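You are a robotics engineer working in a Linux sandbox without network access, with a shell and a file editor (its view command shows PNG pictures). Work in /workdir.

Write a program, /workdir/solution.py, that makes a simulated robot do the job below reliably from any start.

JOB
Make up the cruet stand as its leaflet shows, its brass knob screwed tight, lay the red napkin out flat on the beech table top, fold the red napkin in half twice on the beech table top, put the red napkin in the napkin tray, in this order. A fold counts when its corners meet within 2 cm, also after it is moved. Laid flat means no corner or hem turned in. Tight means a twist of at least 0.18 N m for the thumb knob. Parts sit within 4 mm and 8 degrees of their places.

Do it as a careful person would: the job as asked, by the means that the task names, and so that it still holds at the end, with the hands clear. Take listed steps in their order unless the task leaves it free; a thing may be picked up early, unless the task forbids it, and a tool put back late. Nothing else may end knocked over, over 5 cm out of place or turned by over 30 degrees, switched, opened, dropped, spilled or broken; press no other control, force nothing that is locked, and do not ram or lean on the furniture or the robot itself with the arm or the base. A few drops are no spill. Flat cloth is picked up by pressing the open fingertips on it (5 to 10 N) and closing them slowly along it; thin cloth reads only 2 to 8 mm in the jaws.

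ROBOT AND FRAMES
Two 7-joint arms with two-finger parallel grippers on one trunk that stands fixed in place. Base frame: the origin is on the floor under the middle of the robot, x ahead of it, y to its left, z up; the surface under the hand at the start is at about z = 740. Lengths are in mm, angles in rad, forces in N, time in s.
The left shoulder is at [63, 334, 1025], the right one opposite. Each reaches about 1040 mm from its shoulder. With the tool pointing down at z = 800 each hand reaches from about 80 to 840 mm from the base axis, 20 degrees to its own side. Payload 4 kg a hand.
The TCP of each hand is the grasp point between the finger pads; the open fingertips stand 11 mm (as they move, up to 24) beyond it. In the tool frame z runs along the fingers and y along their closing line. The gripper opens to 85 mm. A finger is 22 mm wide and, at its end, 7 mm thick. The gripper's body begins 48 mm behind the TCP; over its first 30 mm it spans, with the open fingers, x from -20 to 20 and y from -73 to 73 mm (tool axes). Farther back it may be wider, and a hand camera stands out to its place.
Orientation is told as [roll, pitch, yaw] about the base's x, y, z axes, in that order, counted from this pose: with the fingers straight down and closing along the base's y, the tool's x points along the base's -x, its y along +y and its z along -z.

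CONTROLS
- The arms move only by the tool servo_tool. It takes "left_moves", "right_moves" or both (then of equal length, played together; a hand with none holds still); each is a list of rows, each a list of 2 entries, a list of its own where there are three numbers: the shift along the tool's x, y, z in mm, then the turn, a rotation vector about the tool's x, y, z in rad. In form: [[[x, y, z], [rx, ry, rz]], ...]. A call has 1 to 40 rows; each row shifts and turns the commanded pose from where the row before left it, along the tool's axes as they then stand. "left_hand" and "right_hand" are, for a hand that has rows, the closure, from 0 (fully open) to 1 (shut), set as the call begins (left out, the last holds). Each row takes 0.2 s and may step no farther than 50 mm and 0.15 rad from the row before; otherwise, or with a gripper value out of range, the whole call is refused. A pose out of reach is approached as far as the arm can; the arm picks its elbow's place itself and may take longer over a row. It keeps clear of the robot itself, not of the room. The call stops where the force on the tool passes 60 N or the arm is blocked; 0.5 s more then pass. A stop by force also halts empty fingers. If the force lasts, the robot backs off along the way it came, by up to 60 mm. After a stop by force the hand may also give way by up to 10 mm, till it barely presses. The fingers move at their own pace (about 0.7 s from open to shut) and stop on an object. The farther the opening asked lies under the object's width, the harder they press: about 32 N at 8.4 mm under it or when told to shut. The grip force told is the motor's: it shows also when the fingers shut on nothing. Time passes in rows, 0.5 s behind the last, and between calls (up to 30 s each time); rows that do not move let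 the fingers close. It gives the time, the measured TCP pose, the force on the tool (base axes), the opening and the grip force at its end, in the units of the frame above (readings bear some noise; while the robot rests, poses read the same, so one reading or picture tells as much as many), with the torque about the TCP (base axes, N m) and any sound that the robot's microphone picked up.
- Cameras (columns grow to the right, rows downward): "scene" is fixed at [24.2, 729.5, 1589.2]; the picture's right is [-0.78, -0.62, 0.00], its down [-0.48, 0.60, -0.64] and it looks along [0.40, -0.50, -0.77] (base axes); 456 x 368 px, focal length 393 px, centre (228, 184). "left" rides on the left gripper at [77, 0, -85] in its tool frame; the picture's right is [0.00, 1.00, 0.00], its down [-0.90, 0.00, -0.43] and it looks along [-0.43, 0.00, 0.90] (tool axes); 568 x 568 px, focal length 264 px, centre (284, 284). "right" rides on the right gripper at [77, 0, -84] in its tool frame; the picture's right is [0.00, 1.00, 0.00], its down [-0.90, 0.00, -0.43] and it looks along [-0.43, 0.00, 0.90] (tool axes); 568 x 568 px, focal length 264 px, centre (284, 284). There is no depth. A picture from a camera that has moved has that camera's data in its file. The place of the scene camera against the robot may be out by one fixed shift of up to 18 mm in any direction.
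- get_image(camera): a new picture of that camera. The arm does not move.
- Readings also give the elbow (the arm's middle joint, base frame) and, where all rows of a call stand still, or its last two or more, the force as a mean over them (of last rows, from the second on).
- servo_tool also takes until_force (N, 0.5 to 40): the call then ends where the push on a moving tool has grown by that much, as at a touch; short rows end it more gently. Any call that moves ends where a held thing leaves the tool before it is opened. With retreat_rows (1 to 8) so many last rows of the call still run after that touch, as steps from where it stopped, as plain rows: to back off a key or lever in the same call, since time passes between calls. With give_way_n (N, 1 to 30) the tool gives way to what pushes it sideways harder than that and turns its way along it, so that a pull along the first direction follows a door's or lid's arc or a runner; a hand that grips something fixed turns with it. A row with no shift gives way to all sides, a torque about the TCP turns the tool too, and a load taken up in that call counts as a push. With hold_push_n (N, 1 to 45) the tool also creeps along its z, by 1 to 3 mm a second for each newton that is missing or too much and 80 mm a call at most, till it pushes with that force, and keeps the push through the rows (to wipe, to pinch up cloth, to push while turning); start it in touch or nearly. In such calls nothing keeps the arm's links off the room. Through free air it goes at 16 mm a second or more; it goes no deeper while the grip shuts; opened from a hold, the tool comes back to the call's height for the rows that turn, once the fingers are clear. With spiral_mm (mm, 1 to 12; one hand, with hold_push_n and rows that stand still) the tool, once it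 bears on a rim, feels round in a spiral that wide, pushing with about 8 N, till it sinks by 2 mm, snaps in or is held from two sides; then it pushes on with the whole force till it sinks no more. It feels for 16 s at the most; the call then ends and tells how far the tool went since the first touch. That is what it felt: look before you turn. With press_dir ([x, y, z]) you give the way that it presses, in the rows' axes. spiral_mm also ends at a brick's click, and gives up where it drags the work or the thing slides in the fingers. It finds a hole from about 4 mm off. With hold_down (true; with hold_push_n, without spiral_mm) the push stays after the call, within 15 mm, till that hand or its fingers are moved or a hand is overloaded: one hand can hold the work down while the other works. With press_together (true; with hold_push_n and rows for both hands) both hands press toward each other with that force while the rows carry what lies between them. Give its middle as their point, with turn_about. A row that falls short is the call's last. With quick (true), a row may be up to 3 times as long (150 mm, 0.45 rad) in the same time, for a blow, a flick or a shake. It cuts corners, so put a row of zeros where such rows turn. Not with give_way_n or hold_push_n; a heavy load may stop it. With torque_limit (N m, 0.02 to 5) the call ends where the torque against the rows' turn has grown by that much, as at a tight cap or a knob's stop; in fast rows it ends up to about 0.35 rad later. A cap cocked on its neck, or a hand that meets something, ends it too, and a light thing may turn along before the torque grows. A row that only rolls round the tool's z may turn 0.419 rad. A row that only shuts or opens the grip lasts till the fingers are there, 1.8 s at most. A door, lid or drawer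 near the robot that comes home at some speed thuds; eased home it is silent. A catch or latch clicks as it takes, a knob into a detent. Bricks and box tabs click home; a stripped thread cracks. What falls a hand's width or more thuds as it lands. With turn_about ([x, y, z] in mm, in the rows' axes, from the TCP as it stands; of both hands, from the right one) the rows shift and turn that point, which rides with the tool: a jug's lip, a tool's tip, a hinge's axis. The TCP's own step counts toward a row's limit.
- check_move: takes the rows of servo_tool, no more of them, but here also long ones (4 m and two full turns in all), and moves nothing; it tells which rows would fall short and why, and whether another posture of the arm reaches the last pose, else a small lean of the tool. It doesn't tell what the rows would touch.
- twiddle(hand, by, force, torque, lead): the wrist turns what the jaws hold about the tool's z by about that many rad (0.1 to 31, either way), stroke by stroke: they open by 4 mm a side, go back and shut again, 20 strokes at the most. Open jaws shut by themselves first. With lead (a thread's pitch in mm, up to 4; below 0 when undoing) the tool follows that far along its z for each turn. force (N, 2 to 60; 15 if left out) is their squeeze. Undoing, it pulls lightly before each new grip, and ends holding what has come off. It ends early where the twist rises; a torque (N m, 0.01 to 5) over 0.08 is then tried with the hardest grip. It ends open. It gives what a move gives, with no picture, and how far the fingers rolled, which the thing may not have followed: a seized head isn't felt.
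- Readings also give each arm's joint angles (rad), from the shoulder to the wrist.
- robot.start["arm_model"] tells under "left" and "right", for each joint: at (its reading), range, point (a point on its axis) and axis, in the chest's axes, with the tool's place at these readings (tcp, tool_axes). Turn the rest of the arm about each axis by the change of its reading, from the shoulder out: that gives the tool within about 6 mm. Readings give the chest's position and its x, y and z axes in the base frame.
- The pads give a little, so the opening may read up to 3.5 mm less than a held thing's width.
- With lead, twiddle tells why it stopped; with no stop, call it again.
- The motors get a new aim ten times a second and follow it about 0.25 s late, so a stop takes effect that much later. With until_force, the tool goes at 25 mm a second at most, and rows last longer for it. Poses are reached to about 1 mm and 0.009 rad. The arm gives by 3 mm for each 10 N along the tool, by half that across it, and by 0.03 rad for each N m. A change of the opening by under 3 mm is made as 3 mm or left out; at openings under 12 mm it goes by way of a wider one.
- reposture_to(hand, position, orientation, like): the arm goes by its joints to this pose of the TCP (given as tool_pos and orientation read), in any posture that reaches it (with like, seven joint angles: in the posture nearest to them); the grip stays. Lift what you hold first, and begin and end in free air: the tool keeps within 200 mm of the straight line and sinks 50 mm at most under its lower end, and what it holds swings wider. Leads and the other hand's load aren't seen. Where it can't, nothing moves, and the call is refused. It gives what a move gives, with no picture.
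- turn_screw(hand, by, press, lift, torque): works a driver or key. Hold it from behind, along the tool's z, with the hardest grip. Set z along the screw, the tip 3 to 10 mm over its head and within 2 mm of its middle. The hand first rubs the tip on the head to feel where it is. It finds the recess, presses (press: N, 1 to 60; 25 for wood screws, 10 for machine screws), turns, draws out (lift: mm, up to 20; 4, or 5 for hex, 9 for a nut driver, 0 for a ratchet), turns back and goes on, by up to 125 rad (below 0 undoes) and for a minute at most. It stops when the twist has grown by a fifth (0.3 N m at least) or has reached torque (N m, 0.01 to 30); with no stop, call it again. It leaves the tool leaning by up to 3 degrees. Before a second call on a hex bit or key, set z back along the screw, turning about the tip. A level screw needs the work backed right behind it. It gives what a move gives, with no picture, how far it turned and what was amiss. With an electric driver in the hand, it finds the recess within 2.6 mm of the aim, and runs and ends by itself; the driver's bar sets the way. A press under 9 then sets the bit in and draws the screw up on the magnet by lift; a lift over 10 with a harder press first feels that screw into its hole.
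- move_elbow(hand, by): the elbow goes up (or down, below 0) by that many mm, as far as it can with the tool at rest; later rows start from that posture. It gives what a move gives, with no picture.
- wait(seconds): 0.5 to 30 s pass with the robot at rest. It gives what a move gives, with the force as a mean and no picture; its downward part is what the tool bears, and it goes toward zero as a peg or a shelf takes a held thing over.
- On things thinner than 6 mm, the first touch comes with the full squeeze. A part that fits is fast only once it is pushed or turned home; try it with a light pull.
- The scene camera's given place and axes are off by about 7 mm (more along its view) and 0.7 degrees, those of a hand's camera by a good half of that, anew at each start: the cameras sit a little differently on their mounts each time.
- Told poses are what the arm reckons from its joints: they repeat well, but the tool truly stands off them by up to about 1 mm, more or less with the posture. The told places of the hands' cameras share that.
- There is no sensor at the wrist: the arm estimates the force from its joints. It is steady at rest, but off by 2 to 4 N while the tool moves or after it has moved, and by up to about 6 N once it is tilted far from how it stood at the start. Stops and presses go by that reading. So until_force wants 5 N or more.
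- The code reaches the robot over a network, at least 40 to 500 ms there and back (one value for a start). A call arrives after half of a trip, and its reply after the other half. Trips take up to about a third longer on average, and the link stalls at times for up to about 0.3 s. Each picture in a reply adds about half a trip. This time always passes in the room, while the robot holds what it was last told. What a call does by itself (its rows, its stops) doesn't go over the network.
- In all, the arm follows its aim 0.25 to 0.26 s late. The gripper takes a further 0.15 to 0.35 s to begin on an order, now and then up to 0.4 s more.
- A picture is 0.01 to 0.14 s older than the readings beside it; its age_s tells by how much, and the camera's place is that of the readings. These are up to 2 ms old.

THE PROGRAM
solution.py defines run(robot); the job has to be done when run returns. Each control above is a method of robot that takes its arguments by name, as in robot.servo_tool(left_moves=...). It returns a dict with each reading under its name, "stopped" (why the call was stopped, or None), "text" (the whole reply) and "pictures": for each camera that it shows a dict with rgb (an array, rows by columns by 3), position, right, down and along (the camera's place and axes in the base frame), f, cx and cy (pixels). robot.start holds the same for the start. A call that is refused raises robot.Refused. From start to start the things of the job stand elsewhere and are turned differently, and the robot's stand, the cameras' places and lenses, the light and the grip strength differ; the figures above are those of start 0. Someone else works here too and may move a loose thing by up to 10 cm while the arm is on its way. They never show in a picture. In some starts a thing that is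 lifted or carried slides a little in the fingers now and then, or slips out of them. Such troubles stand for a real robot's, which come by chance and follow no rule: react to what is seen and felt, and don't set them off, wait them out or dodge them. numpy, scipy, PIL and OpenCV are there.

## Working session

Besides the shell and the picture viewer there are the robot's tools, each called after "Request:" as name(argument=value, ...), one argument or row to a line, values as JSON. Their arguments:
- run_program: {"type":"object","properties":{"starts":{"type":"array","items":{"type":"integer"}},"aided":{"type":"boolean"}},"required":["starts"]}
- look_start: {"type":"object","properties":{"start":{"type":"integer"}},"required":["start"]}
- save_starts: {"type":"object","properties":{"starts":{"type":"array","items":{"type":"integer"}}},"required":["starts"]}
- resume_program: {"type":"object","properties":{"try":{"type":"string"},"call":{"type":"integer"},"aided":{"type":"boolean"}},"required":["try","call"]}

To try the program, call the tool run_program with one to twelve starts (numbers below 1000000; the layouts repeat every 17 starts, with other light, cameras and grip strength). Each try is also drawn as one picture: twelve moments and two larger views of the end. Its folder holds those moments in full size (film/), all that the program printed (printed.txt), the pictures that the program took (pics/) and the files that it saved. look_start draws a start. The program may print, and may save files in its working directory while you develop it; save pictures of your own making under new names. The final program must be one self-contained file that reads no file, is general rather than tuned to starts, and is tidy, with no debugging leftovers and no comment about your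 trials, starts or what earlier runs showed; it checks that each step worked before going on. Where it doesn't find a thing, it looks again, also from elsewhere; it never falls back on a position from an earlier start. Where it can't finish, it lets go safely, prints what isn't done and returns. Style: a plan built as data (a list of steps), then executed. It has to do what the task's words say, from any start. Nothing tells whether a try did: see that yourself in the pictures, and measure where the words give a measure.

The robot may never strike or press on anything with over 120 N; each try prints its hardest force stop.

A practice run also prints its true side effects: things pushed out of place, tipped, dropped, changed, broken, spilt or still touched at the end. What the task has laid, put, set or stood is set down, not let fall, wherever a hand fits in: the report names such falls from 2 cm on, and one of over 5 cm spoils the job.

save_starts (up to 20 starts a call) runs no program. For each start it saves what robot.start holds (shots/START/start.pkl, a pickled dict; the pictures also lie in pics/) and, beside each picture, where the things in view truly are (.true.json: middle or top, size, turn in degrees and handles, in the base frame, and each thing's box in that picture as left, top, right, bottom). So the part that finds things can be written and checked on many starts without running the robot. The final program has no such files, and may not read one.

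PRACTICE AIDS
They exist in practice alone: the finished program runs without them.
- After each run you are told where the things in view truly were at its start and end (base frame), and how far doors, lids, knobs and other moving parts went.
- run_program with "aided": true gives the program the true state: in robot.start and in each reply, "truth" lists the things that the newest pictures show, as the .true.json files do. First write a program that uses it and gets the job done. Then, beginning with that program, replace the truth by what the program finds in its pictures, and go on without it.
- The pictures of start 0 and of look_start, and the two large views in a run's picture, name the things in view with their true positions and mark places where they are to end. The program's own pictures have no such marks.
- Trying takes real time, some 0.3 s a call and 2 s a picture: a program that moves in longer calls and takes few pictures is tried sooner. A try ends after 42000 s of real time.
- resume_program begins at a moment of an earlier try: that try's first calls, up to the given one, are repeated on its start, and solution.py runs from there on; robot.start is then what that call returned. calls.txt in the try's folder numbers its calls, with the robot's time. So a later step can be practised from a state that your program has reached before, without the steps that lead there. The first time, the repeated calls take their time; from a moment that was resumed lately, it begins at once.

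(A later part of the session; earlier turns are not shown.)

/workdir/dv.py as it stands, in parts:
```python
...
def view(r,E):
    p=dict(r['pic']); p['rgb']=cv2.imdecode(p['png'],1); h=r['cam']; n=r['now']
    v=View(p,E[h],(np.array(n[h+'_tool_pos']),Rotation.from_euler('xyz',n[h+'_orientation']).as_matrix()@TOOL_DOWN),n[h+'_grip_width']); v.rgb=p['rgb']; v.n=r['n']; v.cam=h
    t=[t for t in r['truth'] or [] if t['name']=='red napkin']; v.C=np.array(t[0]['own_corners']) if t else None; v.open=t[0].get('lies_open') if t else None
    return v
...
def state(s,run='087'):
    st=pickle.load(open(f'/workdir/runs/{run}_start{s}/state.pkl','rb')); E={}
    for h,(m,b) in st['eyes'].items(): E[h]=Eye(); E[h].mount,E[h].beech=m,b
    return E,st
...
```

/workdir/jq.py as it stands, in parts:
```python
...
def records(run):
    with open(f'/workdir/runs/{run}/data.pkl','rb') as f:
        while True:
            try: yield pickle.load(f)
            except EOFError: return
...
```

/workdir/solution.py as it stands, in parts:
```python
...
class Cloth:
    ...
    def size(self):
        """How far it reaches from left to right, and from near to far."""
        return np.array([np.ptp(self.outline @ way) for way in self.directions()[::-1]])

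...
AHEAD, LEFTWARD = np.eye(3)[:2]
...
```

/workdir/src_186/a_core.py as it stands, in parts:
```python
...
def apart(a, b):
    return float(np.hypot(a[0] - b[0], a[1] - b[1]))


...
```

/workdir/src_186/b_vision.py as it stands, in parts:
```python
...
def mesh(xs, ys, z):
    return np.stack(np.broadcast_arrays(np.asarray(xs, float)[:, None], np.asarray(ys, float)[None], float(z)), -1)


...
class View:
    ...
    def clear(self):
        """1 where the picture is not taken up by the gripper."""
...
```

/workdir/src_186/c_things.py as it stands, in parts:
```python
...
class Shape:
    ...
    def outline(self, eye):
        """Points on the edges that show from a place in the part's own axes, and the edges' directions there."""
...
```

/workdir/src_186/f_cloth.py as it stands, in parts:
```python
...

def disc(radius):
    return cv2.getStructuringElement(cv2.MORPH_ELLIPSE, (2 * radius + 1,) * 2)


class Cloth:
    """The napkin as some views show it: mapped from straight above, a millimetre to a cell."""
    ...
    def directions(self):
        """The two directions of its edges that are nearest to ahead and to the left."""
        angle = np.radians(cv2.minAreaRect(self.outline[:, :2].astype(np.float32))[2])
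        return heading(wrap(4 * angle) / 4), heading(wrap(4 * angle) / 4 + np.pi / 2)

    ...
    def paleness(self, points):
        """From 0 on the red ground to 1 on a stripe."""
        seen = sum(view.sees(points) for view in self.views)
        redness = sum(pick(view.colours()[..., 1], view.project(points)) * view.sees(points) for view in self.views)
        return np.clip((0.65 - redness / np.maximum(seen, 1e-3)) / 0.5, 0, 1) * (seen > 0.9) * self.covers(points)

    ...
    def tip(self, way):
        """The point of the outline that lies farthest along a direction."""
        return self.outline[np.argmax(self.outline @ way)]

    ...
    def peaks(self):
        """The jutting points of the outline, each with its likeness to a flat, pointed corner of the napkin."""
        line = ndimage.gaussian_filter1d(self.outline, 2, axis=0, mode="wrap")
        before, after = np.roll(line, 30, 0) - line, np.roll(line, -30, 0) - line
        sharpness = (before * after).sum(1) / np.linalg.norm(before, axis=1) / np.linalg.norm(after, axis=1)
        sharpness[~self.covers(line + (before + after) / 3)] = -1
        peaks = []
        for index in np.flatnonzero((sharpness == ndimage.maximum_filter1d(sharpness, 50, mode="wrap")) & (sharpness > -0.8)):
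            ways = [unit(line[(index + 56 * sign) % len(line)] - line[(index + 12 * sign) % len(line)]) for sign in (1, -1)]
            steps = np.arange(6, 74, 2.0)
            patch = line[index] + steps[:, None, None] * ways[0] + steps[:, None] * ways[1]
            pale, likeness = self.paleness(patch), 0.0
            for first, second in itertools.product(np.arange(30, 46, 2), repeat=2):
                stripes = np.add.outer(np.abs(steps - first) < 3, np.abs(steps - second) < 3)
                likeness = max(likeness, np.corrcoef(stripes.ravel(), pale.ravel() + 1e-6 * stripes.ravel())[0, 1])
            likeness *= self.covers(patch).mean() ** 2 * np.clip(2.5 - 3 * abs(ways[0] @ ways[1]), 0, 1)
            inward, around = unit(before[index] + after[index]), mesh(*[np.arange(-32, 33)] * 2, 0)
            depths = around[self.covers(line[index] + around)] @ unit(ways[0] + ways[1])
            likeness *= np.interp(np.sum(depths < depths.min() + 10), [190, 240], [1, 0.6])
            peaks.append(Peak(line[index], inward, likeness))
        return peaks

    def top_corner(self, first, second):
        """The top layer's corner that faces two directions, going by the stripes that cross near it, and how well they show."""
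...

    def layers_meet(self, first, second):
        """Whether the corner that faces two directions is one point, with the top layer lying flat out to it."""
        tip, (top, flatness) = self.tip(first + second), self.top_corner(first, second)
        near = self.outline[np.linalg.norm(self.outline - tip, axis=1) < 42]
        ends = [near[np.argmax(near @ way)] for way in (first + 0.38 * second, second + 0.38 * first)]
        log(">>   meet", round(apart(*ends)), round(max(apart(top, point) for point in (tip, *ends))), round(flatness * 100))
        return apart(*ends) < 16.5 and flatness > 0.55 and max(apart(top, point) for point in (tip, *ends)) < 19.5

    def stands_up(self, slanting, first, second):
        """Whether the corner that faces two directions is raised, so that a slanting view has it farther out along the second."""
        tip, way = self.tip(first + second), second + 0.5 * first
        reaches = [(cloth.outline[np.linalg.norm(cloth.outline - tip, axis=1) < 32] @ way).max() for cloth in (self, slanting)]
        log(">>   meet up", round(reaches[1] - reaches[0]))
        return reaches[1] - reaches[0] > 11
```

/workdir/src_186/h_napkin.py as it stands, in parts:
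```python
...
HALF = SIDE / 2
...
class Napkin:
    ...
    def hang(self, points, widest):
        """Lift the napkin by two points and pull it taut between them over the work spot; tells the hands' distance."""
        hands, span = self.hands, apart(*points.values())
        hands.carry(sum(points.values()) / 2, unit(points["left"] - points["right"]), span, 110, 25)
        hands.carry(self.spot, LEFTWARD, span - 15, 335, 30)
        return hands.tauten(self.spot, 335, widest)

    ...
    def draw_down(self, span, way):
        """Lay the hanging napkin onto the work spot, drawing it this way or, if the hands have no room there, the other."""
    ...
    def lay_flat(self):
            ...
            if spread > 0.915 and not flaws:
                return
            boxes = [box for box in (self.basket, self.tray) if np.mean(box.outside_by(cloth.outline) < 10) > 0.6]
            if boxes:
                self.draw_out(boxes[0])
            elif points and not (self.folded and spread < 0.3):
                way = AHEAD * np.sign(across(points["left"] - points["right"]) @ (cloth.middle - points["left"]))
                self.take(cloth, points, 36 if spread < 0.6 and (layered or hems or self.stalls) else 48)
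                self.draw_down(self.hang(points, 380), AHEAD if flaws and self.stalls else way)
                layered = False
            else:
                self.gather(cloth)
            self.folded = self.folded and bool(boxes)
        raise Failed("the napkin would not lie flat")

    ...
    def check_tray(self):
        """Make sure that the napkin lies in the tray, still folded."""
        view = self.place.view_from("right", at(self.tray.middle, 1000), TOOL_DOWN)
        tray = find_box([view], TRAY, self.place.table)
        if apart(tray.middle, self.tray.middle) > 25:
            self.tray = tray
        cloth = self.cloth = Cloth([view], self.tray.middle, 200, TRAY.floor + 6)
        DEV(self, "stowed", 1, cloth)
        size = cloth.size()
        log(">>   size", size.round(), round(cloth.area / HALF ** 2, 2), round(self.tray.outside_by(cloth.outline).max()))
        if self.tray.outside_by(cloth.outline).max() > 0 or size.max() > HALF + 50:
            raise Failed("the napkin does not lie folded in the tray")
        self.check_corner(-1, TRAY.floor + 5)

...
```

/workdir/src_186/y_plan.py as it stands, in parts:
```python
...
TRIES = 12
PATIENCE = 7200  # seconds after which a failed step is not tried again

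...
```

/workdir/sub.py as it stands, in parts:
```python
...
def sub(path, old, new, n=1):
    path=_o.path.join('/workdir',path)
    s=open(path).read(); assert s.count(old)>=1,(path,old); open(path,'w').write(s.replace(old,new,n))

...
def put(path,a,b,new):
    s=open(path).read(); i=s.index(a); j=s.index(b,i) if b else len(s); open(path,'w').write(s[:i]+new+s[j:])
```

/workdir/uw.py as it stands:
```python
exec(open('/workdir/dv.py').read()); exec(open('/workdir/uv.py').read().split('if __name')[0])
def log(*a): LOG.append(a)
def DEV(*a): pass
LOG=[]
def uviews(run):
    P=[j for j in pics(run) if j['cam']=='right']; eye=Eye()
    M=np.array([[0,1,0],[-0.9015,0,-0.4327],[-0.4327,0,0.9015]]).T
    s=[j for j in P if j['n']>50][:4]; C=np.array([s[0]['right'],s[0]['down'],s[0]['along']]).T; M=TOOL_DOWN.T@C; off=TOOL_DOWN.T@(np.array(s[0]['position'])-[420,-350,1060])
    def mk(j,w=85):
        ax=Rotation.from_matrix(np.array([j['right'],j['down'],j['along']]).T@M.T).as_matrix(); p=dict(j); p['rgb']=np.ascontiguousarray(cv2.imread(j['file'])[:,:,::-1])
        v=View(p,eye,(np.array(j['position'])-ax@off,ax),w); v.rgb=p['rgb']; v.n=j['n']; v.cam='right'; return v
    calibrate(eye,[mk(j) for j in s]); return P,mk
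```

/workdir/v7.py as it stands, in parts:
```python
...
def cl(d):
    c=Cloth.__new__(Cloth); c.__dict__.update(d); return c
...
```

```bash
cd /workdir && cat > /tmp/p.py <<'EOF'
exec(open('/workdir/sub.py').read())
H='/workdir/src/h_napkin.py'; F='/workdir/src/f_cloth.py'
put(F,'    def layers_meet(','    def stands_up(','''    def steps_near(self, tip, outward):
        """The points near a tip where the outline turns sharply, as it does where one layer's corner juts out."""
        line = ndimage.gaussian_filter1d(self.outline, 1, axis=0, mode="wrap")
        before, after = np.roll(line, 5, 0) - line, np.roll(line, -5, 0) - line
        sharpness = np.where((before + after) @ outward < 0, cosines(before, after), -1)
        sharpest = sharpness == ndimage.maximum_filter1d(sharpness, 9, mode="wrap")
        return self.outline[sharpest & (sharpness > -0.8) & (np.linalg.norm(line - tip, axis=1) < 34)]

    def layers_meet(self, first, second):
        """Whether the corner that faces two directions is one point, with the top layer lying flat out to it."""
        tip, (top, flatness) = self.tip(first + second), self.top_corner(first, second)
        near = self.outline[np.linalg.norm(self.outline - tip, axis=1) < 42]
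        ends = [near[np.argmax(near @ way)] for way in (first + 0.38 * second, second + 0.38 * first)]
        spread = spatial.distance.pdist([top, tip, *ends, *self.steps_near(tip, first + second)]).max()
        log(">>   meet", round(apart(*ends)), round(max(apart(top, point) for point in (tip, *ends))), round(flatness * 100), round(spread))
        return apart(*ends) < 16.5 and flatness > 0.55 and spread < 19.5

    def neatness(self):
        """From 0 if the stripes run every way, as on a rumpled layer, to 1 if they form a square grid."""
        along_x, along_y = np.gradient(ndimage.gaussian_filter(self.paleness(self.plane), 1.5))
        slopes = (along_x + 1j * along_y)[ndimage.binary_erosion(self.mask, iterations=8)]
        return abs(np.average(np.exp(4j * np.angle(slopes)), weights=np.abs(slopes) ** 2))

''')
sub(F,"sharpness = (before * after).sum(1) / np.linalg.norm(before, axis=1) / np.linalg.norm(after, axis=1)","sharpness = cosines(before, after)")
sub(F,"def disc(radius):",'''def cosines(first, second):
    return (first * second).sum(1) / np.linalg.norm(first, axis=1) / np.linalg.norm(second, axis=1)


def disc(radius):''')
EOF
python3 /tmp/p.py; cat > /tmp/u.py <<'EOF'
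__name__='x'; exec(open('/workdir/v7.py').read())
def coh(d,lim):
    B=cl(d['big']); gx,gy=np.gradient(ndimage.gaussian_filter(B.pale,1.5)); P=B.origin+mesh(np.arange(400),np.arange(400),0)
    g=(gx+1j*gy)[ndimage.binary_erosion(B.mask,iterations=8)&((P-B.middle)@d['ah']<lim)]
    w=np.abs(g)**2; return abs((w*np.exp(4j*np.angle(g))).sum())/w.sum()
for lim in (0,20,200): print(lim,sorted((round(coh(d,lim)*100),round(d['S']),d['kind'][0]) for d in D)[:9])
P,mk=uviews('186_start232'); v=mk([j for j in P if j['n']==2280][0]); B=Cloth([v],v.tool[0],480,745); B=Cloth([v],B.middle,200,745); print(B.neatness(),[coh(dict(ah=B.directions()[0],big=dict(B.__dict__,pale=B.paleness(B.plane))),l) for l in (0,20)])
o=[]
for d in D:
    A=cl(d); A.top_corner=lambda *a:(d['top'],d['flat']); LOG.clear(); ok=A.layers_meet(-d['ah'],-d['le']); l=LOG[-1][1:]
    if not ok and l[0]<17 and l[1]<20 and l[2]>55: o.append((round(d['S']),l))
print(o); o=[]; n_=0
for d in sorted(glob.glob('/workdir/runs/18[3-5]_*')):
    run=d.split('/')[-1]
    try: E,st=state(int(run.split('start')[1]),run[:3]); R={r['n']:r for r in records(run) if r['cam']=='right'}
    except Exception: continue
    for n in map(int,re.findall(r'>> strip call (\d+)',open(d+'/log.txt').read())):
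        w=view(R[n],E); big=Cloth([w],w.C.mean(0),300); ah,le=big.directions()
        for s in (1,-1):
            nx=[m for m in sorted(R) if n<m<n+30 and R[m]['tag'].startswith(f'corner{s}')]
            if nx:
                a=view(R[nx[0]],E); C=a.C[np.argsort(-s*a.C[:,1])[:2]]; ok=Cloth([a],big.tip(s*le-ah),110,743,600).layers_meet(-ah,s*le); l=LOG[-1][1:]; n_+=1
                if l[0]<17 and l[1]<20 and l[2]>55 and (not ok or np.linalg.norm(C[0]-C[1])>20): o.append((round(np.linalg.norm(C[0]-C[1])),l))
print(n_,o)
EOF
timeout 200 python3 /tmp/u.py
```

```text
0 [(56, 14, 'p'), (56, 205, 's'), (60, 12, 'p'), (61, 31, 'p'), (64, 12, 'p'), (69, 9, 'p'), (70, 14, 's'), (70, 22, 'p'), (71, 19, 's')]
20 [(52, 205, 's'), (57, 14, 'p'), (62, 21, 'p'), (63, 12, 'p'), (63, 31, 'p'), (66, 12, 'p'), (67, 19, 'p'), (68, 22, 'p'), (70, 13, 'p')]
200 [(48, 205, 's'), (51, 21, 'p'), (53, 19, 'p'), (55, 12, 'p'), (57, 14, 'p'), (58, 14, 'p'), (61, 30, 'p'), (62, 31, 'p'), (63, 9, 'p')]
0.5017614 [np.float32(0.5649417), np.float32(0.5769523)]
[(24, (1, 15, 99, 24)), (30, (1, 3, 98, 27)), (32, (0, 10, 99, 27))]
114 [(88, (14, 13, 98, 14)), (53, (0, 16, 85, 16)), (28, (2, 11, 72, 30)), (22, (1, 19, 89, 22)), (32, (2, 19, 62, 19))]
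```

```bash
cd /workdir && cat > /tmp/p.py <<'EOF'
exec(open('/workdir/sub.py').read())
H='/workdir/src/h_napkin.py'; Y='/workdir/src/y_plan.py'
sub(H,"or size.max() > HALF + 50:","or size.max() > HALF + 50 or cloth.neatness() < 0.6:")
sub(H,'''                self.draw_down(self.hang(points, 380), AHEAD if flaws and self.stalls else way)
''','''                stubborn = spread > 0.75 and self.stalls >= (1 if flaws else 2)
                self.draw_down(self.hang(points, 380), AHEAD if stubborn else way)
''')
sub(Y,'PATIENCE = 7200','PATIENCE = 5400')
EOF
python3 /tmp/p.py; cat > /tmp/u.py <<'EOF'
exec(open('/workdir/uw.py').read())
for run in (226,227,228,229,230,231,232,233,234,235,236):
    P,mk=uviews(f'186_start{run}'); v=mk(P[-3]); print(run,round(float(Cloth([v],v.tool[0],200,751).neatness()),2),end='; ')
EOF
python3 /tmp/u.py; timeout 100 python3 /tmp/h2.py | tail -3; python3 fin.py && rm -rf src_187 && cp -r src src_187 && cp solution.py final_187.py
```

```text
226 0.82; 227 0.82; 228 0.84; 229 0.76; 230 0.85; 231 0.84; 232 0.48; 233 0.81; 234 0.85; 235 0.81; 236 0.85; take [[612.0, 251.0], [371.0, 258.0]] 48
take [[346.0, 238.0], [342.0, -10.0]] 48
222 0
unused: []
undefined: set() lines 2609 widest 142
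```

Request:
run_program(
  starts=[238,239,240,241,242,243,244,245,246,247],
)

```text
start 238: the program ran to its end; ended at 1994 s after 1089 calls; force stops 0; side effects: none; picture: runs/187_start238/film.png
truly, at the start (base frame, mm): cruet stand middle [625.0, 358.0, 803.0], turned -108.0 degrees; handle post middle [487.0, 543.0, 796.0], turned -90.0 degrees; salt shaker middle [344.0, 370.0, 778.0], turned -42.0 degrees; pepper shaker middle [376.0, 288.0, 778.0], turned 62.0 degrees; sesame oil cruet middle [481.0, 378.0, 784.0], turned -110.0 degrees; rice vinegar cruet middle [376.0, 443.0, 784.0], turned -11.0 degrees; thumb knob middle [441.0, 585.0, 751.0], turned -153.0 degrees; red napkin middle [765.0, -213.0, 770.0], its own corners [[749.0, -84.0, 759.0], [663.0, -251.0, 756.0], [801.0, -341.0, 757.0], [862.0, -172.0, 757.0]], 32% lying open; beech table top top [648.0, 100.0, 740.0], turned -90.0 degrees; napkin tray top [458.0, -220.0, 745.0], turned -90.0 degrees; napkin tray middle [458.0, -220.0, 754.0], turned -90.0 degrees; peg board middle [457.0, 543.0, 755.0], turned -90.0 degrees; leaflet middle [848.0, 332.0, 873.0], turned -89.0 degrees; linen basket middle [764.0, -214.0, 758.0], turned -111.0 degrees
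truly, at the end (base frame, mm): cruet stand middle [621.0, 496.0, 803.0], turned -114.0 degrees; handle post middle [620.0, 496.0, 810.0], turned -126.0 degrees; salt shaker middle [601.0, 548.0, 790.0], turned -102.0 degrees; pepper shaker middle [569.0, 476.0, 790.0], turned 78.0 degrees; sesame oil cruet middle [672.0, 515.0, 796.0], turned 92.0 degrees; rice vinegar cruet middle [641.0, 444.0, 796.0], turned 109.0 degrees; thumb knob middle [621.0, 496.0, 865.0], turned -169.0 degrees; red napkin middle [462.0, -209.0, 751.0], its own corners [[387.0, -288.0, 749.0], [391.0, -282.0, 752.0], [383.0, -280.0, 746.0], [378.0, -278.0, 748.0]], 26% lying open; beech table top top [648.0, 100.0, 740.0], turned -90.0 degrees; napkin tray top [458.0, -220.0, 745.0], turned -90.0 degrees; splash collar middle [423.0, -515.0, 753.0], turned -90.0 degrees; peg board middle [457.0, 543.0, 755.0], turned -90.0 degrees; napkin tray middle [458.0, -220.0, 754.0], turned -90.0 degrees; enamel pot middle [598.0, -635.0, 781.0], turned -90.0 degrees; pot ring middle [413.0, -680.0, 747.0], turned -90.0 degrees
Trouble with 'check the first fold': the corners of the napkin do not meet
Trouble with 'check the first fold': the corners of the napkin do not meet
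Trouble with 'fold the napkin in half': the fingers did not take the corners cleanly
Trouble with 'fold the napkin in half': the fingers took too much or too little of the corners
All steps are done.

start 239: the program ran to its end; ended at 1374 s after 622 calls; force stops 0; side effects: none; picture: runs/187_start239/film.png
truly, at the start (base frame, mm): cruet stand middle [659.0, 187.0, 803.0], turned -142.0 degrees; handle post middle [492.0, 449.0, 796.0], turned -94.0 degrees; salt shaker middle [414.0, 209.0, 778.0], turned 176.0 degrees; pepper shaker middle [530.0, 344.0, 778.0], turned -1.0 degrees; sesame oil cruet middle [402.0, 363.0, 784.0], turned -102.0 degrees; rice vinegar cruet middle [408.0, 120.0, 784.0], turned 19.0 degrees; thumb knob middle [589.0, 456.0, 751.0], turned 153.0 degrees; red napkin middle [741.0, -239.0, 770.0], its own corners [[677.0, -126.0, 759.0], [661.0, -313.0, 756.0], [822.0, -345.0, 757.0], [815.0, -165.0, 757.0]], 33% lying open; beech table top top [698.0, 50.0, 740.0], turned -90.0 degrees; napkin tray top [508.0, -270.0, 745.0], turned -90.0 degrees; napkin tray middle [508.0, -270.0, 754.0], turned -90.0 degrees; peg board middle [462.0, 451.0, 755.0], turned -94.0 degrees
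truly, at the end (base frame, mm): cruet stand middle [661.0, 444.0, 803.0], turned -144.0 degrees; handle post middle [661.0, 444.0, 810.0], turned -39.0 degrees; salt shaker middle [671.0, 499.0, 790.0], turned 71.0 degrees; pepper shaker middle [607.0, 453.0, 790.0], turned -8.0 degrees; sesame oil cruet middle [717.0, 436.0, 796.0], turned 85.0 degrees; rice vinegar cruet middle [653.0, 389.0, 796.0], turned 101.0 degrees; thumb knob middle [661.0, 444.0, 865.0], turned 178.0 degrees; red napkin middle [502.0, -274.0, 751.0], its own corners [[423.0, -352.0, 748.0], [426.0, -354.0, 748.0], [432.0, -351.0, 747.0], [429.0, -347.0, 746.0]], 26% lying open; beech table top top [698.0, 50.0, 740.0], turned -90.0 degrees; napkin tray top [508.0, -270.0, 745.0], turned -90.0 degrees; peg board middle [462.0, 451.0, 755.0], turned -94.0 degrees; napkin tray middle [508.0, -270.0, 754.0], turned -90.0 degrees; splash collar middle [473.0, -565.0, 753.0], turned -90.0 degrees; enamel pot middle [648.0, -685.0, 781.0], turned -90.0 degrees
Trouble with 'start the knob on the thread': the thumb knob is no longer where it was
Trouble with 'lay the napkin out flat': stopped in row 1 (right hand): the arm was blocked (hand on something outside); the commanded pose is now the measured one
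All steps are done.

start 240: the program ran to its end; ended at 1931 s after 887 calls; force stops 0; side effects: none; picture: runs/187_start240/film.png
truly, at the start (base frame, mm): cruet stand middle [568.0, 281.0, 803.0], turned -31.0 degrees; handle post middle [463.0, 506.0, 796.0], turned -82.0 degrees; salt shaker middle [351.0, 174.0, 778.0], turned -4.0 degrees; pepper shaker middle [368.0, 572.0, 778.0], turned -167.0 degrees; sesame oil cruet middle [409.0, 251.0, 784.0], turned 179.0 degrees; rice vinegar cruet middle [576.0, 489.0, 784.0], turned 133.0 degrees; thumb knob middle [425.0, 579.0, 751.0], turned -160.0 degrees; red napkin middle [774.0, -151.0, 770.0], its own corners [[703.0, -42.0, 759.0], [700.0, -229.0, 756.0], [863.0, -250.0, 757.0], [843.0, -71.0, 757.0]], 32% lying open; beech table top top [648.0, 100.0, 740.0], turned -90.0 degrees; napkin tray top [458.0, -220.0, 745.0], turned -90.0 degrees; peg board middle [434.0, 502.0, 755.0], turned -82.0 degrees; napkin tray middle [458.0, -220.0, 754.0], turned -90.0 degrees; leaflet middle [861.0, 324.0, 873.0], turned -87.0 degrees
truly, at the end (base frame, mm): cruet stand middle [602.0, 495.0, 803.0], turned -23.0 degrees; handle post middle [602.0, 494.0, 810.0], turned -90.0 degrees; salt shaker middle [551.0, 473.0, 790.0], turned 14.0 degrees; pepper shaker middle [622.0, 443.0, 790.0], turned -52.0 degrees; sesame oil cruet middle [581.0, 546.0, 796.0], turned 105.0 degrees; rice vinegar cruet middle [652.0, 516.0, 796.0], turned -32.0 degrees; thumb knob middle [602.0, 495.0, 865.0], turned 170.0 degrees; red napkin middle [458.0, -211.0, 753.0], its own corners [[379.0, -290.0, 748.0], [402.0, -274.0, 752.0], [386.0, -290.0, 753.0], [387.0, -288.0, 754.0]], 23%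 lying open; beech table top top [648.0, 100.0, 740.0], turned -90.0 degrees; napkin tray top [458.0, -225.0, 745.0], turned -89.0 degrees; peg board middle [434.0, 502.0, 755.0], turned -82.0 degrees; splash collar middle [423.0, -515.0, 753.0], turned -90.0 degrees; napkin tray middle [458.0, -225.0, 754.0], turned -89.0 degrees; enamel pot middle [598.0, -635.0, 781.0], turned -90.0 degrees; pot ring middle [413.0, -680.0, 747.0], turned -90.0 degrees
Trouble with 'check the first fold': the corners of the napkin do not meet
All steps are done.

start 241: the program ran to its end; ended at 5767 s after 3152 calls; force stops 0; side effects: none; picture: runs/187_start241/film.png
truly, at the start (base frame, mm): cruet stand middle [580.0, 233.0, 803.0], turned 65.0 degrees; handle post middle [446.0, 401.0, 796.0], turned -91.0 degrees; salt shaker middle [618.0, 411.0, 778.0], turned 162.0 degrees; pepper shaker middle [351.0, 205.0, 778.0], turned 147.0 degrees; sesame oil cruet middle [357.0, 575.0, 784.0], turned 18.0 degrees; rice vinegar cruet middle [540.0, 532.0, 784.0], turned 27.0 degrees; thumb knob middle [414.0, 284.0, 751.0], turned 123.0 degrees; red napkin middle [733.0, -199.0, 770.0], its own corners [[739.0, -69.0, 759.0], [627.0, -219.0, 756.0], [747.0, -331.0, 757.0], [835.0, -175.0, 757.0]], 32% lying open; beech table top top [598.0, 100.0, 740.0], turned -90.0 degrees; napkin tray top [408.0, -220.0, 745.0], turned -90.0 degrees; peg board middle [416.0, 402.0, 755.0], turned -91.0 degrees; leaflet middle [807.0, 312.0, 873.0], turned -86.0 degrees; napkin tray middle [408.0, -220.0, 754.0], turned -90.0 degrees
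truly, at the end (base frame, mm): cruet stand middle [585.0, 496.0, 803.0], turned 64.0 degrees; handle post middle [585.0, 497.0, 810.0], turned -99.0 degrees; salt shaker middle [604.0, 444.0, 790.0], turned -85.0 degrees; pepper shaker middle [638.0, 514.0, 790.0], turned -32.0 degrees; sesame oil cruet middle [532.0, 477.0, 796.0], turned 70.0 degrees; rice vinegar cruet middle [567.0, 548.0, 796.0], turned -48.0 degrees; thumb knob middle [585.0, 496.0, 865.0], turned 105.0 degrees; red napkin middle [394.0, -219.0, 751.0], its own corners [[311.0, -290.0, 751.0], [311.0, -269.0, 751.0], [312.0, -281.0, 746.0], [312.0, -245.0, 748.0]], 26% lying open; beech table top top [598.0, 100.0, 740.0], turned -90.0 degrees; napkin tray top [408.0, -221.0, 745.0], turned -90.0 degrees; napkin tray middle [408.0, -221.0, 754.0], turned -90.0 degrees; splash collar middle [373.0, -515.0, 753.0], turned -90.0 degrees; peg board middle [416.0, 402.0, 755.0], turned -91.0 degrees
Trouble with 'check the first fold': the corners of the napkin do not meet
Trouble with 'check the first fold': the corners of the napkin do not meet
Trouble with 'check the first fold': the corners of the napkin do not meet
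Trouble with 'fold the napkin in half': the fingers took too much or too little of the corners
Trouble with 'check the first fold': the corners of the napkin do not meet
Trouble with 'fold the napkin in half': the fingers took too much or too little of the corners
Trouble with 'check the second fold': the corners of the napkin do not meet
Trouble with 'lay the napkin out flat': the napkin would not lie flat
Trouble with 'fold the napkin in half': the fingers took too much or too little of the corners
Trouble with 'check the first fold': the napkin does not lie folded
Trouble with 'fold the napkin in half': the fingers took too much or too little of the corners
Trouble with 'check the second fold': the corners of the napkin do not meet
Trouble with 'check the napkin in the tray': the corners of the napkin do not meet
Not done: check the napkin in the tray; draw the right hand clear; check the cruet stand again; draw the left hand clear

start 242: the program ran to its end; ended at 5544 s after 3024 calls; force stops 2, the hardest at 86 N; side effects: none; picture: runs/187_start242/film.png
truly, at the start (base frame, mm): cruet stand middle [565.0, 253.0, 803.0], turned -69.0 degrees; handle post middle [418.0, 491.0, 796.0], turned -93.0 degrees; salt shaker middle [400.0, 207.0, 778.0], turned 45.0 degrees; pepper shaker middle [279.0, 488.0, 778.0], turned 118.0 degrees; sesame oil cruet middle [468.0, 397.0, 784.0], turned -160.0 degrees; rice vinegar cruet middle [373.0, 306.0, 784.0], turned 91.0 degrees; thumb knob middle [345.0, 537.0, 756.0], turned 165.0 degrees; red napkin middle [661.0, -243.0, 770.0], its own corners [[610.0, -124.0, 759.0], [573.0, -307.0, 756.0], [730.0, -357.0, 757.0], [742.0, -178.0, 757.0]], 32% lying open; beech table top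 top [598.0, 50.0, 740.0], turned -90.0 degrees; napkin tray top [408.0, -270.0, 745.0], turned -90.0 degrees; napkin tray middle [408.0, -270.0, 754.0], turned -90.0 degrees; linen basket middle [659.0, -244.0, 758.0], turned -95.0 degrees; peg board middle [389.0, 492.0, 755.0], turned -93.0 degrees; leaflet middle [800.0, 292.0, 873.0], turned -86.0 degrees
truly, at the end (base frame, mm): cruet stand middle [566.0, 444.0, 803.0], turned -72.0 degrees; handle post middle [565.0, 444.0, 810.0], turned -93.0 degrees; salt shaker middle [517.0, 469.0, 790.0], turned 37.0 degrees; pepper shaker middle [541.0, 394.0, 790.0], turned 178.0 degrees; sesame oil cruet middle [591.0, 493.0, 796.0], turned 78.0 degrees; rice vinegar cruet middle [614.0, 419.0, 796.0], turned -119.0 degrees; thumb knob middle [566.0, 444.0, 865.0], turned 59.0 degrees; red napkin middle [364.0, 87.0, 743.0], its own corners [[255.0, -59.0, 741.0], [292.0, -56.0, 742.0], [311.0, 246.0, 742.0], [316.0, 251.0, 741.0]], 51% lying open; beech table top top [598.0, 50.0, 740.0], turned -90.0 degrees; napkin tray top [408.0, -270.0, 745.0], turned -90.0 degrees; napkin tray middle [408.0, -270.0, 754.0], turned -90.0 degrees; peg board middle [389.0, 492.0, 755.0], turned -93.0 degrees
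Trouble with 'start the knob on the thread': stopped in row 3 (left hand): the held thing left the tool; the commanded pose is now the measured one
Trouble with 'put the rice vinegar cruet in its well': stopped in row 3 (left hand): the held thing left the tool; the commanded pose is now the measured one
Trouble with 'put the pepper shaker in its well': stopped in row 11 (left hand): the held thing left the tool; the commanded pose is now the measured one
Trouble with 'make room on the beech top': stopped in row 6 (left hand): the held thing left the tool; the commanded pose is now the measured one
Trouble with 'fold the napkin in half again': stopped in row 4 (left hand): the force on the tool passed its limit at 69 N (the readings are from after the stop) (hand on the other arm); the commanded pose is now the measured one
Trouble with 'check the first fold': the corners of the napkin do not meet
Trouble with 'fold the napkin in half again': stopped in row 5 (left hand): the force on the tool passed its limit at 86 N (the readings are from after the stop) (hand on the other arm); the commanded pose is now the measured one
Trouble with 'check the first fold': the napkin does not lie folded
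Trouble with 'check the second fold': the corners of the napkin do not meet
Trouble with 'lay the napkin out flat': the napkin is not in the right hand
Trouble with 'check the napkin in the tray': the napkin does not lie folded in the tray
Trouble with 'fold the napkin in half': the fingers took too much or too little of the corners
Trouble with 'check the napkin in the tray': the corners of the napkin do not meet
Trouble with 'fold the napkin in half': the fingers did not take the corners cleanly
Trouble with 'fold the napkin in half': the fingers took too much or too little of the corners
Trouble with 'check the first fold': the corners of the napkin do not meet
Not done: check the first fold; fold the napkin in half again; check the second fold; put the napkin in the tray; check the napkin in the tray; draw the right hand clear; check the cruet stand again; draw the left hand clear

start 243: the program ran to its end; ended at 1241 s after 603 calls; force stops 0; side effects: none; picture: runs/187_start243/film.png
truly, at the start (base frame, mm): cruet stand middle [660.0, 368.0, 803.0], turned 120.0 degrees; handle post middle [409.0, 408.0, 796.0], turned -94.0 degrees; salt shaker middle [703.0, 171.0, 778.0], turned -126.0 degrees; pepper shaker middle [574.0, 91.0, 778.0], turned 171.0 degrees; sesame oil cruet middle [377.0, 173.0, 784.0], turned -54.0 degrees; rice vinegar cruet middle [369.0, 283.0, 784.0], turned -117.0 degrees; thumb knob middle [306.0, 410.0, 751.0], turned -31.0 degrees; red napkin middle [753.0, -267.0, 770.0], its own corners [[737.0, -138.0, 759.0], [651.0, -304.0, 756.0], [788.0, -395.0, 757.0], [850.0, -226.0, 757.0]], 32% lying open; beech table top top [648.0, 0.0, 740.0], turned -90.0 degrees; napkin tray top [458.0,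 -320.0, 745.0], turned -90.0 degrees; napkin tray middle [458.0, -320.0, 754.0], turned -90.0 degrees; peg board middle [379.0, 410.0, 755.0], turned -94.0 degrees; linen basket middle [752.0, -267.0, 758.0], turned -111.0 degrees; leaflet middle [885.0, 261.0, 873.0], turned -90.0 degrees
truly, at the end (base frame, mm): cruet stand middle [660.0, 369.0, 803.0], turned 120.0 degrees; handle post middle [659.0, 368.0, 810.0], turned -90.0 degrees; salt shaker middle [713.0, 353.0, 790.0], turned 39.0 degrees; pepper shaker middle [675.0, 422.0, 790.0], turned 66.0 degrees; sesame oil cruet middle [644.0, 315.0, 796.0], turned 14.0 degrees; rice vinegar cruet middle [607.0, 383.0, 796.0], turned -110.0 degrees; thumb knob middle [660.0, 369.0, 865.0], turned -50.0 degrees; red napkin middle [456.0, -325.0, 752.0], its own corners [[367.0, -392.0, 751.0], [374.0, -399.0, 747.0], [371.0, -390.0, 746.0], [379.0, -389.0, 746.0]], 26% lying open; beech table top top [648.0, 0.0, 740.0], turned -90.0 degrees; napkin tray top [458.0, -320.0, 745.0], turned -90.0 degrees; napkin tray middle [458.0, -320.0, 754.0], turned -90.0 degrees; peg board middle [378.0, 410.0, 755.0], turned -95.0 degrees; splash collar middle [423.0, -615.0, 753.0], turned -90.0 degrees; linen basket middle [752.0, -265.0, 758.0], turned -112.0 degrees
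All steps are done.

start 244: the program ran to its end; ended at 3446 s after 1896 calls; force stops 0; side effects: none; picture: runs/187_start244/film.png
truly, at the start (base frame, mm): cruet stand middle [614.0, 238.0, 803.0], turned -89.0 degrees; handle post middle [415.0, 352.0, 796.0], turned -95.0 degrees; salt shaker middle [335.0, 126.0, 778.0], turned -148.0 degrees; pepper shaker middle [453.0, 258.0, 778.0], turned 80.0 degrees; sesame oil cruet middle [471.0, 168.0, 784.0], turned 32.0 degrees; rice vinegar cruet middle [530.0, 38.0, 784.0], turned -152.0 degrees; thumb knob middle [401.0, 398.0, 751.0], turned -5.0 degrees; red napkin middle [812.0, -315.0, 770.0], its own corners [[823.0, -186.0, 759.0], [705.0, -331.0, 756.0], [821.0, -448.0, 757.0], [915.0, -295.0, 757.0]], 32% lying open; beech table top top [648.0, -50.0, 740.0], turned -90.0 degrees; napkin tray top [458.0, -370.0, 745.0], turned -90.0 degrees; napkin tray middle [458.0, -370.0, 754.0], turned -90.0 degrees; peg board middle [385.0, 355.0, 755.0], turned -95.0 degrees; linen basket middle [810.0, -315.0, 758.0], turned -123.0 degrees
truly, at the end (base frame, mm): cruet stand middle [612.0, 345.0, 803.0], turned -90.0 degrees; handle post middle [612.0, 345.0, 810.0], turned -49.0 degrees; salt shaker middle [573.0, 384.0, 790.0], turned -72.0 degrees; pepper shaker middle [573.0, 306.0, 790.0], turned 124.0 degrees; sesame oil cruet middle [652.0, 384.0, 796.0], turned -103.0 degrees; rice vinegar cruet middle [650.0, 305.0, 796.0], turned -11.0 degrees; thumb knob middle [612.0, 345.0, 865.0], turned 67.0 degrees; red napkin middle [463.0, -359.0, 754.0], its own corners [[384.0, -431.0, 746.0], [388.0, -428.0, 747.0], [388.0, -437.0, 748.0], [386.0, -426.0, 751.0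]], 23% lying open; beech table top top [648.0, -50.0, 740.0], turned -90.0 degrees; napkin tray top [458.0, -370.0, 745.0], turned -90.0 degrees; napkin tray middle [458.0, -370.0, 754.0], turned -90.0 degrees; peg board middle [385.0, 355.0, 755.0], turned -95.0 degrees; splash collar middle [423.0, -665.0, 753.0], turned -90.0 degrees
Trouble with 'put the post over the rod': the handle post does not go home
Trouble with 'put the rice vinegar cruet in its well': stopped in row 3 (left hand): the held thing left the tool; the commanded pose is now the measured one
Trouble with 'put the salt shaker in its well': stopped in row 9 (left hand): the held thing left the tool; the commanded pose is now the measured one
Trouble with 'put the salt shaker in its well': stopped in row 1 (left hand): the held thing left the tool; the commanded pose is now the measured one
Trouble with 'put the salt shaker in its well': stopped in row 3 (left hand): the held thing left the tool; the commanded pose is now the measured one
Trouble with 'put the salt shaker in its well': stopped in row 3 (left hand): the held thing left the tool; the commanded pose is now the measured one
Trouble with 'check the napkin in the tray': the corners of the napkin do not meet
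Trouble with 'check the first fold': the corners of the napkin do not meet
Trouble with 'fold the napkin in half': the fingers took too much or too little of the corners
All steps are done.

start 245: the program ran to its end; ended at 2696 s after 1462 calls; force stops 0; side effects: none; picture: runs/187_start245/film.png
truly, at the start (base frame, mm): cruet stand middle [691.0, 426.0, 803.0], turned -15.0 degrees; handle post middle [480.0, 469.0, 796.0], turned -109.0 degrees; salt shaker middle [400.0, 250.0, 778.0], turned -143.0 degrees; pepper shaker middle [570.0, 485.0, 778.0], turned -13.0 degrees; sesame oil cruet middle [482.0, 147.0, 784.0], turned 74.0 degrees; rice vinegar cruet middle [404.0, 377.0, 784.0], turned 89.0 degrees; thumb knob middle [642.0, 244.0, 751.0], turned -66.0 degrees; red napkin middle [789.0, -300.0, 770.0], its own corners [[721.0, -189.0, 759.0], [712.0, -376.0, 756.0], [875.0, -402.0, 757.0], [860.0, -223.0, 757.0]], 32% lying open; beech table top top [698.0, 50.0, 740.0], turned -90.0 degrees; napkin tray top [508.0, -270.0, 745.0], turned -90.0 degrees; napkin tray middle [508.0, -270.0, 754.0], turned -90.0 degrees; linen basket middle [788.0, -301.0, 758.0], turned -87.0 degrees
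truly, at the end (base frame, mm): cruet stand middle [691.0, 426.0, 803.0], turned -15.0 degrees; handle post middle [690.0, 425.0, 810.0], turned -100.0 degrees; salt shaker middle [642.0, 399.0, 790.0], turned -120.0 degrees; pepper shaker middle [718.0, 377.0, 790.0], turned 108.0 degrees; sesame oil cruet middle [663.0, 475.0, 796.0], turned 19.0 degrees; rice vinegar cruet middle [740.0, 453.0, 796.0], turned -50.0 degrees; thumb knob middle [691.0, 426.0, 865.0], turned -47.0 degrees; red napkin middle [500.0, -258.0, 753.0], its own corners [[418.0, -337.0, 746.0], [421.0, -328.0, 753.0], [434.0, -343.0, 755.0], [432.0, -331.0, 747.0]], 25% lying open; napkin tray top [508.0, -270.0, 745.0], turned -90.0 degrees; peg board middle [451.0, 479.0, 755.0], turned -109.0 degrees; napkin tray middle [508.0, -270.0, 754.0], turned -90.0 degrees; splash collar middle [473.0, -565.0, 753.0], turned -90.0 degrees; enamel pot middle [648.0, -685.0, 781.0], turned -90.0 degrees
Trouble with 'put the pepper shaker in its well': stopped in row 11 (left hand): the held thing left the tool; the commanded pose is now the measured one
Trouble with 'fold the napkin in half': the fingers took too much or too little of the corners
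Trouble with 'check the first fold': the corners of the napkin do not meet
Trouble with 'lay the napkin out flat': the napkin is not in the right hand
All steps are done.

start 246: the program ran to its end; ended at 1742 s after 743 calls; force stops 0; side effects: none; picture: runs/187_start246/film.png
truly, at the start (base frame, mm): cruet stand middle [722.0, 333.0, 803.0], turned 86.0 degrees; handle post middle [576.0, 414.0, 796.0], turned -94.0 degrees; salt shaker middle [560.0, 324.0, 778.0], turned 139.0 degrees; pepper shaker middle [465.0, 137.0, 778.0], turned -166.0 degrees; sesame oil cruet middle [462.0, 338.0, 784.0], turned 166.0 degrees; rice vinegar cruet middle [605.0, 94.0, 784.0], turned 30.0 degrees; thumb knob middle [544.0, 172.0, 751.0], turned 118.0 degrees; red napkin middle [842.0, -280.0, 770.0], its own corners [[729.0, -217.0, 759.0], [812.0, -384.0, 756.0], [966.0, -328.0, 757.0], [867.0, -178.0, 757.0]], 32% lying open; beech table top top [748.0, 0.0, 740.0], turned -90.0 degrees; napkin tray top [558.0, -320.0, 745.0], turned -90.0 degrees; napkin tray middle [558.0, -320.0, 754.0], turned -90.0 degrees; peg board middle [546.0, 416.0, 755.0], turned -94.0 degrees
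truly, at the end (base frame, mm): cruet stand middle [721.0, 389.0, 803.0], turned 91.0 degrees; handle post middle [721.0, 388.0, 810.0], turned -85.0 degrees; salt shaker middle [761.0, 351.0, 790.0], turned -73.0 degrees; pepper shaker middle [760.0, 429.0, 790.0], turned 57.0 degrees; sesame oil cruet middle [684.0, 349.0, 796.0], turned -129.0 degrees; rice vinegar cruet middle [682.0, 427.0, 796.0], turned -18.0 degrees; thumb knob middle [721.0, 389.0, 865.0], turned 136.0 degrees; red napkin middle [562.0, -316.0, 750.0], its own corners [[478.0, -394.0, 747.0], [486.0, -390.0, 746.0], [485.0, -384.0, 749.0], [481.0, -390.0, 748.0]], 26% lying open; beech table top top [748.0, 0.0, 740.0], turned -90.0 degrees; napkin tray top [558.0, -320.0, 745.0], turned -90.0 degrees; peg board middle [546.0, 416.0, 755.0], turned -94.0 degrees; napkin tray middle [558.0, -320.0, 754.0], turned -90.0 degrees; splash collar middle [523.0, -615.0, 753.0], turned -90.0 degrees
Trouble with 'make room on the beech top': stopped in row 1 (left hand): the held thing left the tool; the commanded pose is now the measured one
Trouble with 'check the first fold': the corners of the napkin do not meet
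All steps are done.

start 247: the program ran to its end; ended at 1655 s after 673 calls; force stops 0; side effects: none; picture: runs/187_start247/film.png
truly, at the start (base frame, mm): cruet stand middle [713.0, 286.0, 803.0], turned -107.0 degrees; handle post middle [474.0, 369.0, 796.0], turned -90.0 degrees; salt shaker middle [661.0, 56.0, 778.0], turned -145.0 degrees; pepper shaker middle [393.0, 155.0, 778.0], turned 102.0 degrees; sesame oil cruet middle [511.0, 15.0, 784.0], turned -92.0 degrees; rice vinegar cruet middle [544.0, 281.0, 784.0], turned -110.0 degrees; thumb knob middle [389.0, 411.0, 756.0], turned -48.0 degrees; red napkin middle [860.0, -357.0, 770.0], its own corners [[746.0, -296.0, 759.0], [832.0, -462.0, 756.0], [985.0, -403.0, 757.0], [883.0, -255.0, 757.0]], 32% lying open; beech table top top [698.0, -50.0, 740.0], turned -90.0 degrees; napkin tray top [508.0, -370.0, 745.0], turned -90.0 degrees; napkin tray middle [508.0, -370.0, 754.0], turned -90.0 degrees; peg board middle [444.0, 369.0, 755.0], turned -90.0 degrees
truly, at the end (base frame, mm): cruet stand middle [711.0, 345.0, 803.0], turned -106.0 degrees; handle post middle [711.0, 346.0, 810.0], turned -89.0 degrees; salt shaker middle [685.0, 393.0, 790.0], turned 155.0 degrees; pepper shaker middle [663.0, 318.0, 790.0], turned 133.0 degrees; sesame oil cruet middle [760.0, 372.0, 796.0], turned 121.0 degrees; rice vinegar cruet middle [739.0, 297.0, 796.0], turned 3.0 degrees; thumb knob middle [711.0, 345.0, 865.0], turned -50.0 degrees; red napkin middle [509.0, -367.0, 750.0], its own corners [[435.0, -450.0, 752.0], [425.0, -440.0, 748.0], [434.0, -445.0, 750.0], [443.0, -436.0, 751.0]], 26% lying open; beech table top top [698.0, -50.0, 740.0], turned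 -90.0 degrees; napkin tray top [508.0, -370.0, 745.0], turned -90.0 degrees; napkin tray middle [508.0, -370.0, 754.0], turned -90.0 degrees; peg board middle [444.0, 369.0, 755.0], turned -90.0 degrees; splash collar middle [473.0, -665.0, 753.0], turned -90.0 degrees
All steps are done.
```

```bash
cd /workdir; ls -lt | head -20; cmp solution.py final_187.py && echo same; wc solution.py; grep -n "PATIENCE\|TRIES" solution.py
```

```text
total 124108
drwxr-xr-x 388 agent agent     12288 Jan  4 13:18 runs
-rw-r--r--   1 agent agent    141416 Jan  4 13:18 final_187.py
drwxr-xr-x   2 agent agent      4096 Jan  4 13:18 src_187
-rw-r--r--   1 agent agent    141416 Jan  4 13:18 solution.py
-rw-r--r--   1 agent agent       613 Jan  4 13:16 v8.py
-rw-r--r--   1 agent agent  21294239 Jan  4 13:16 ds4.pkl
-rw-r--r--   1 agent agent       860 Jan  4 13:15 ds4.py
-rw-r--r--   1 agent agent      1611 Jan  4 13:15 v7.py
-rw-r--r--   1 agent agent 104928760 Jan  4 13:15 ds3.pkl
-rw-r--r--   1 agent agent      2590 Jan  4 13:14 ds3.py
-rw-r--r--   1 agent agent       821 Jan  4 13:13 uw.py
-rw-r--r--   1 agent agent      1337 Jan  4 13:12 uv.py
-rw-r--r--   1 agent agent    140196 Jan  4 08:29 final_186.py
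drwxr-xr-x   2 agent agent      4096 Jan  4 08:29 src_186
drwxr-xr-x   2 agent agent      4096 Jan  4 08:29 __pycache__
-rw-r--r--   1 agent agent      1073 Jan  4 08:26 t9.py
drwxr-xr-x   2 agent agent      4096 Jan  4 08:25 src_185
drwxr-xr-x   2 agent agent      4096 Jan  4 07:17 src
same
  2608  17010 141416 solution.py
2542:TRIES = 12
2543:PATIENCE = 5400  # seconds after which a failed step is not tried again
2598:        if failures[step.name] >= TRIES or body.now["time_s"] > PATIENCE:
```

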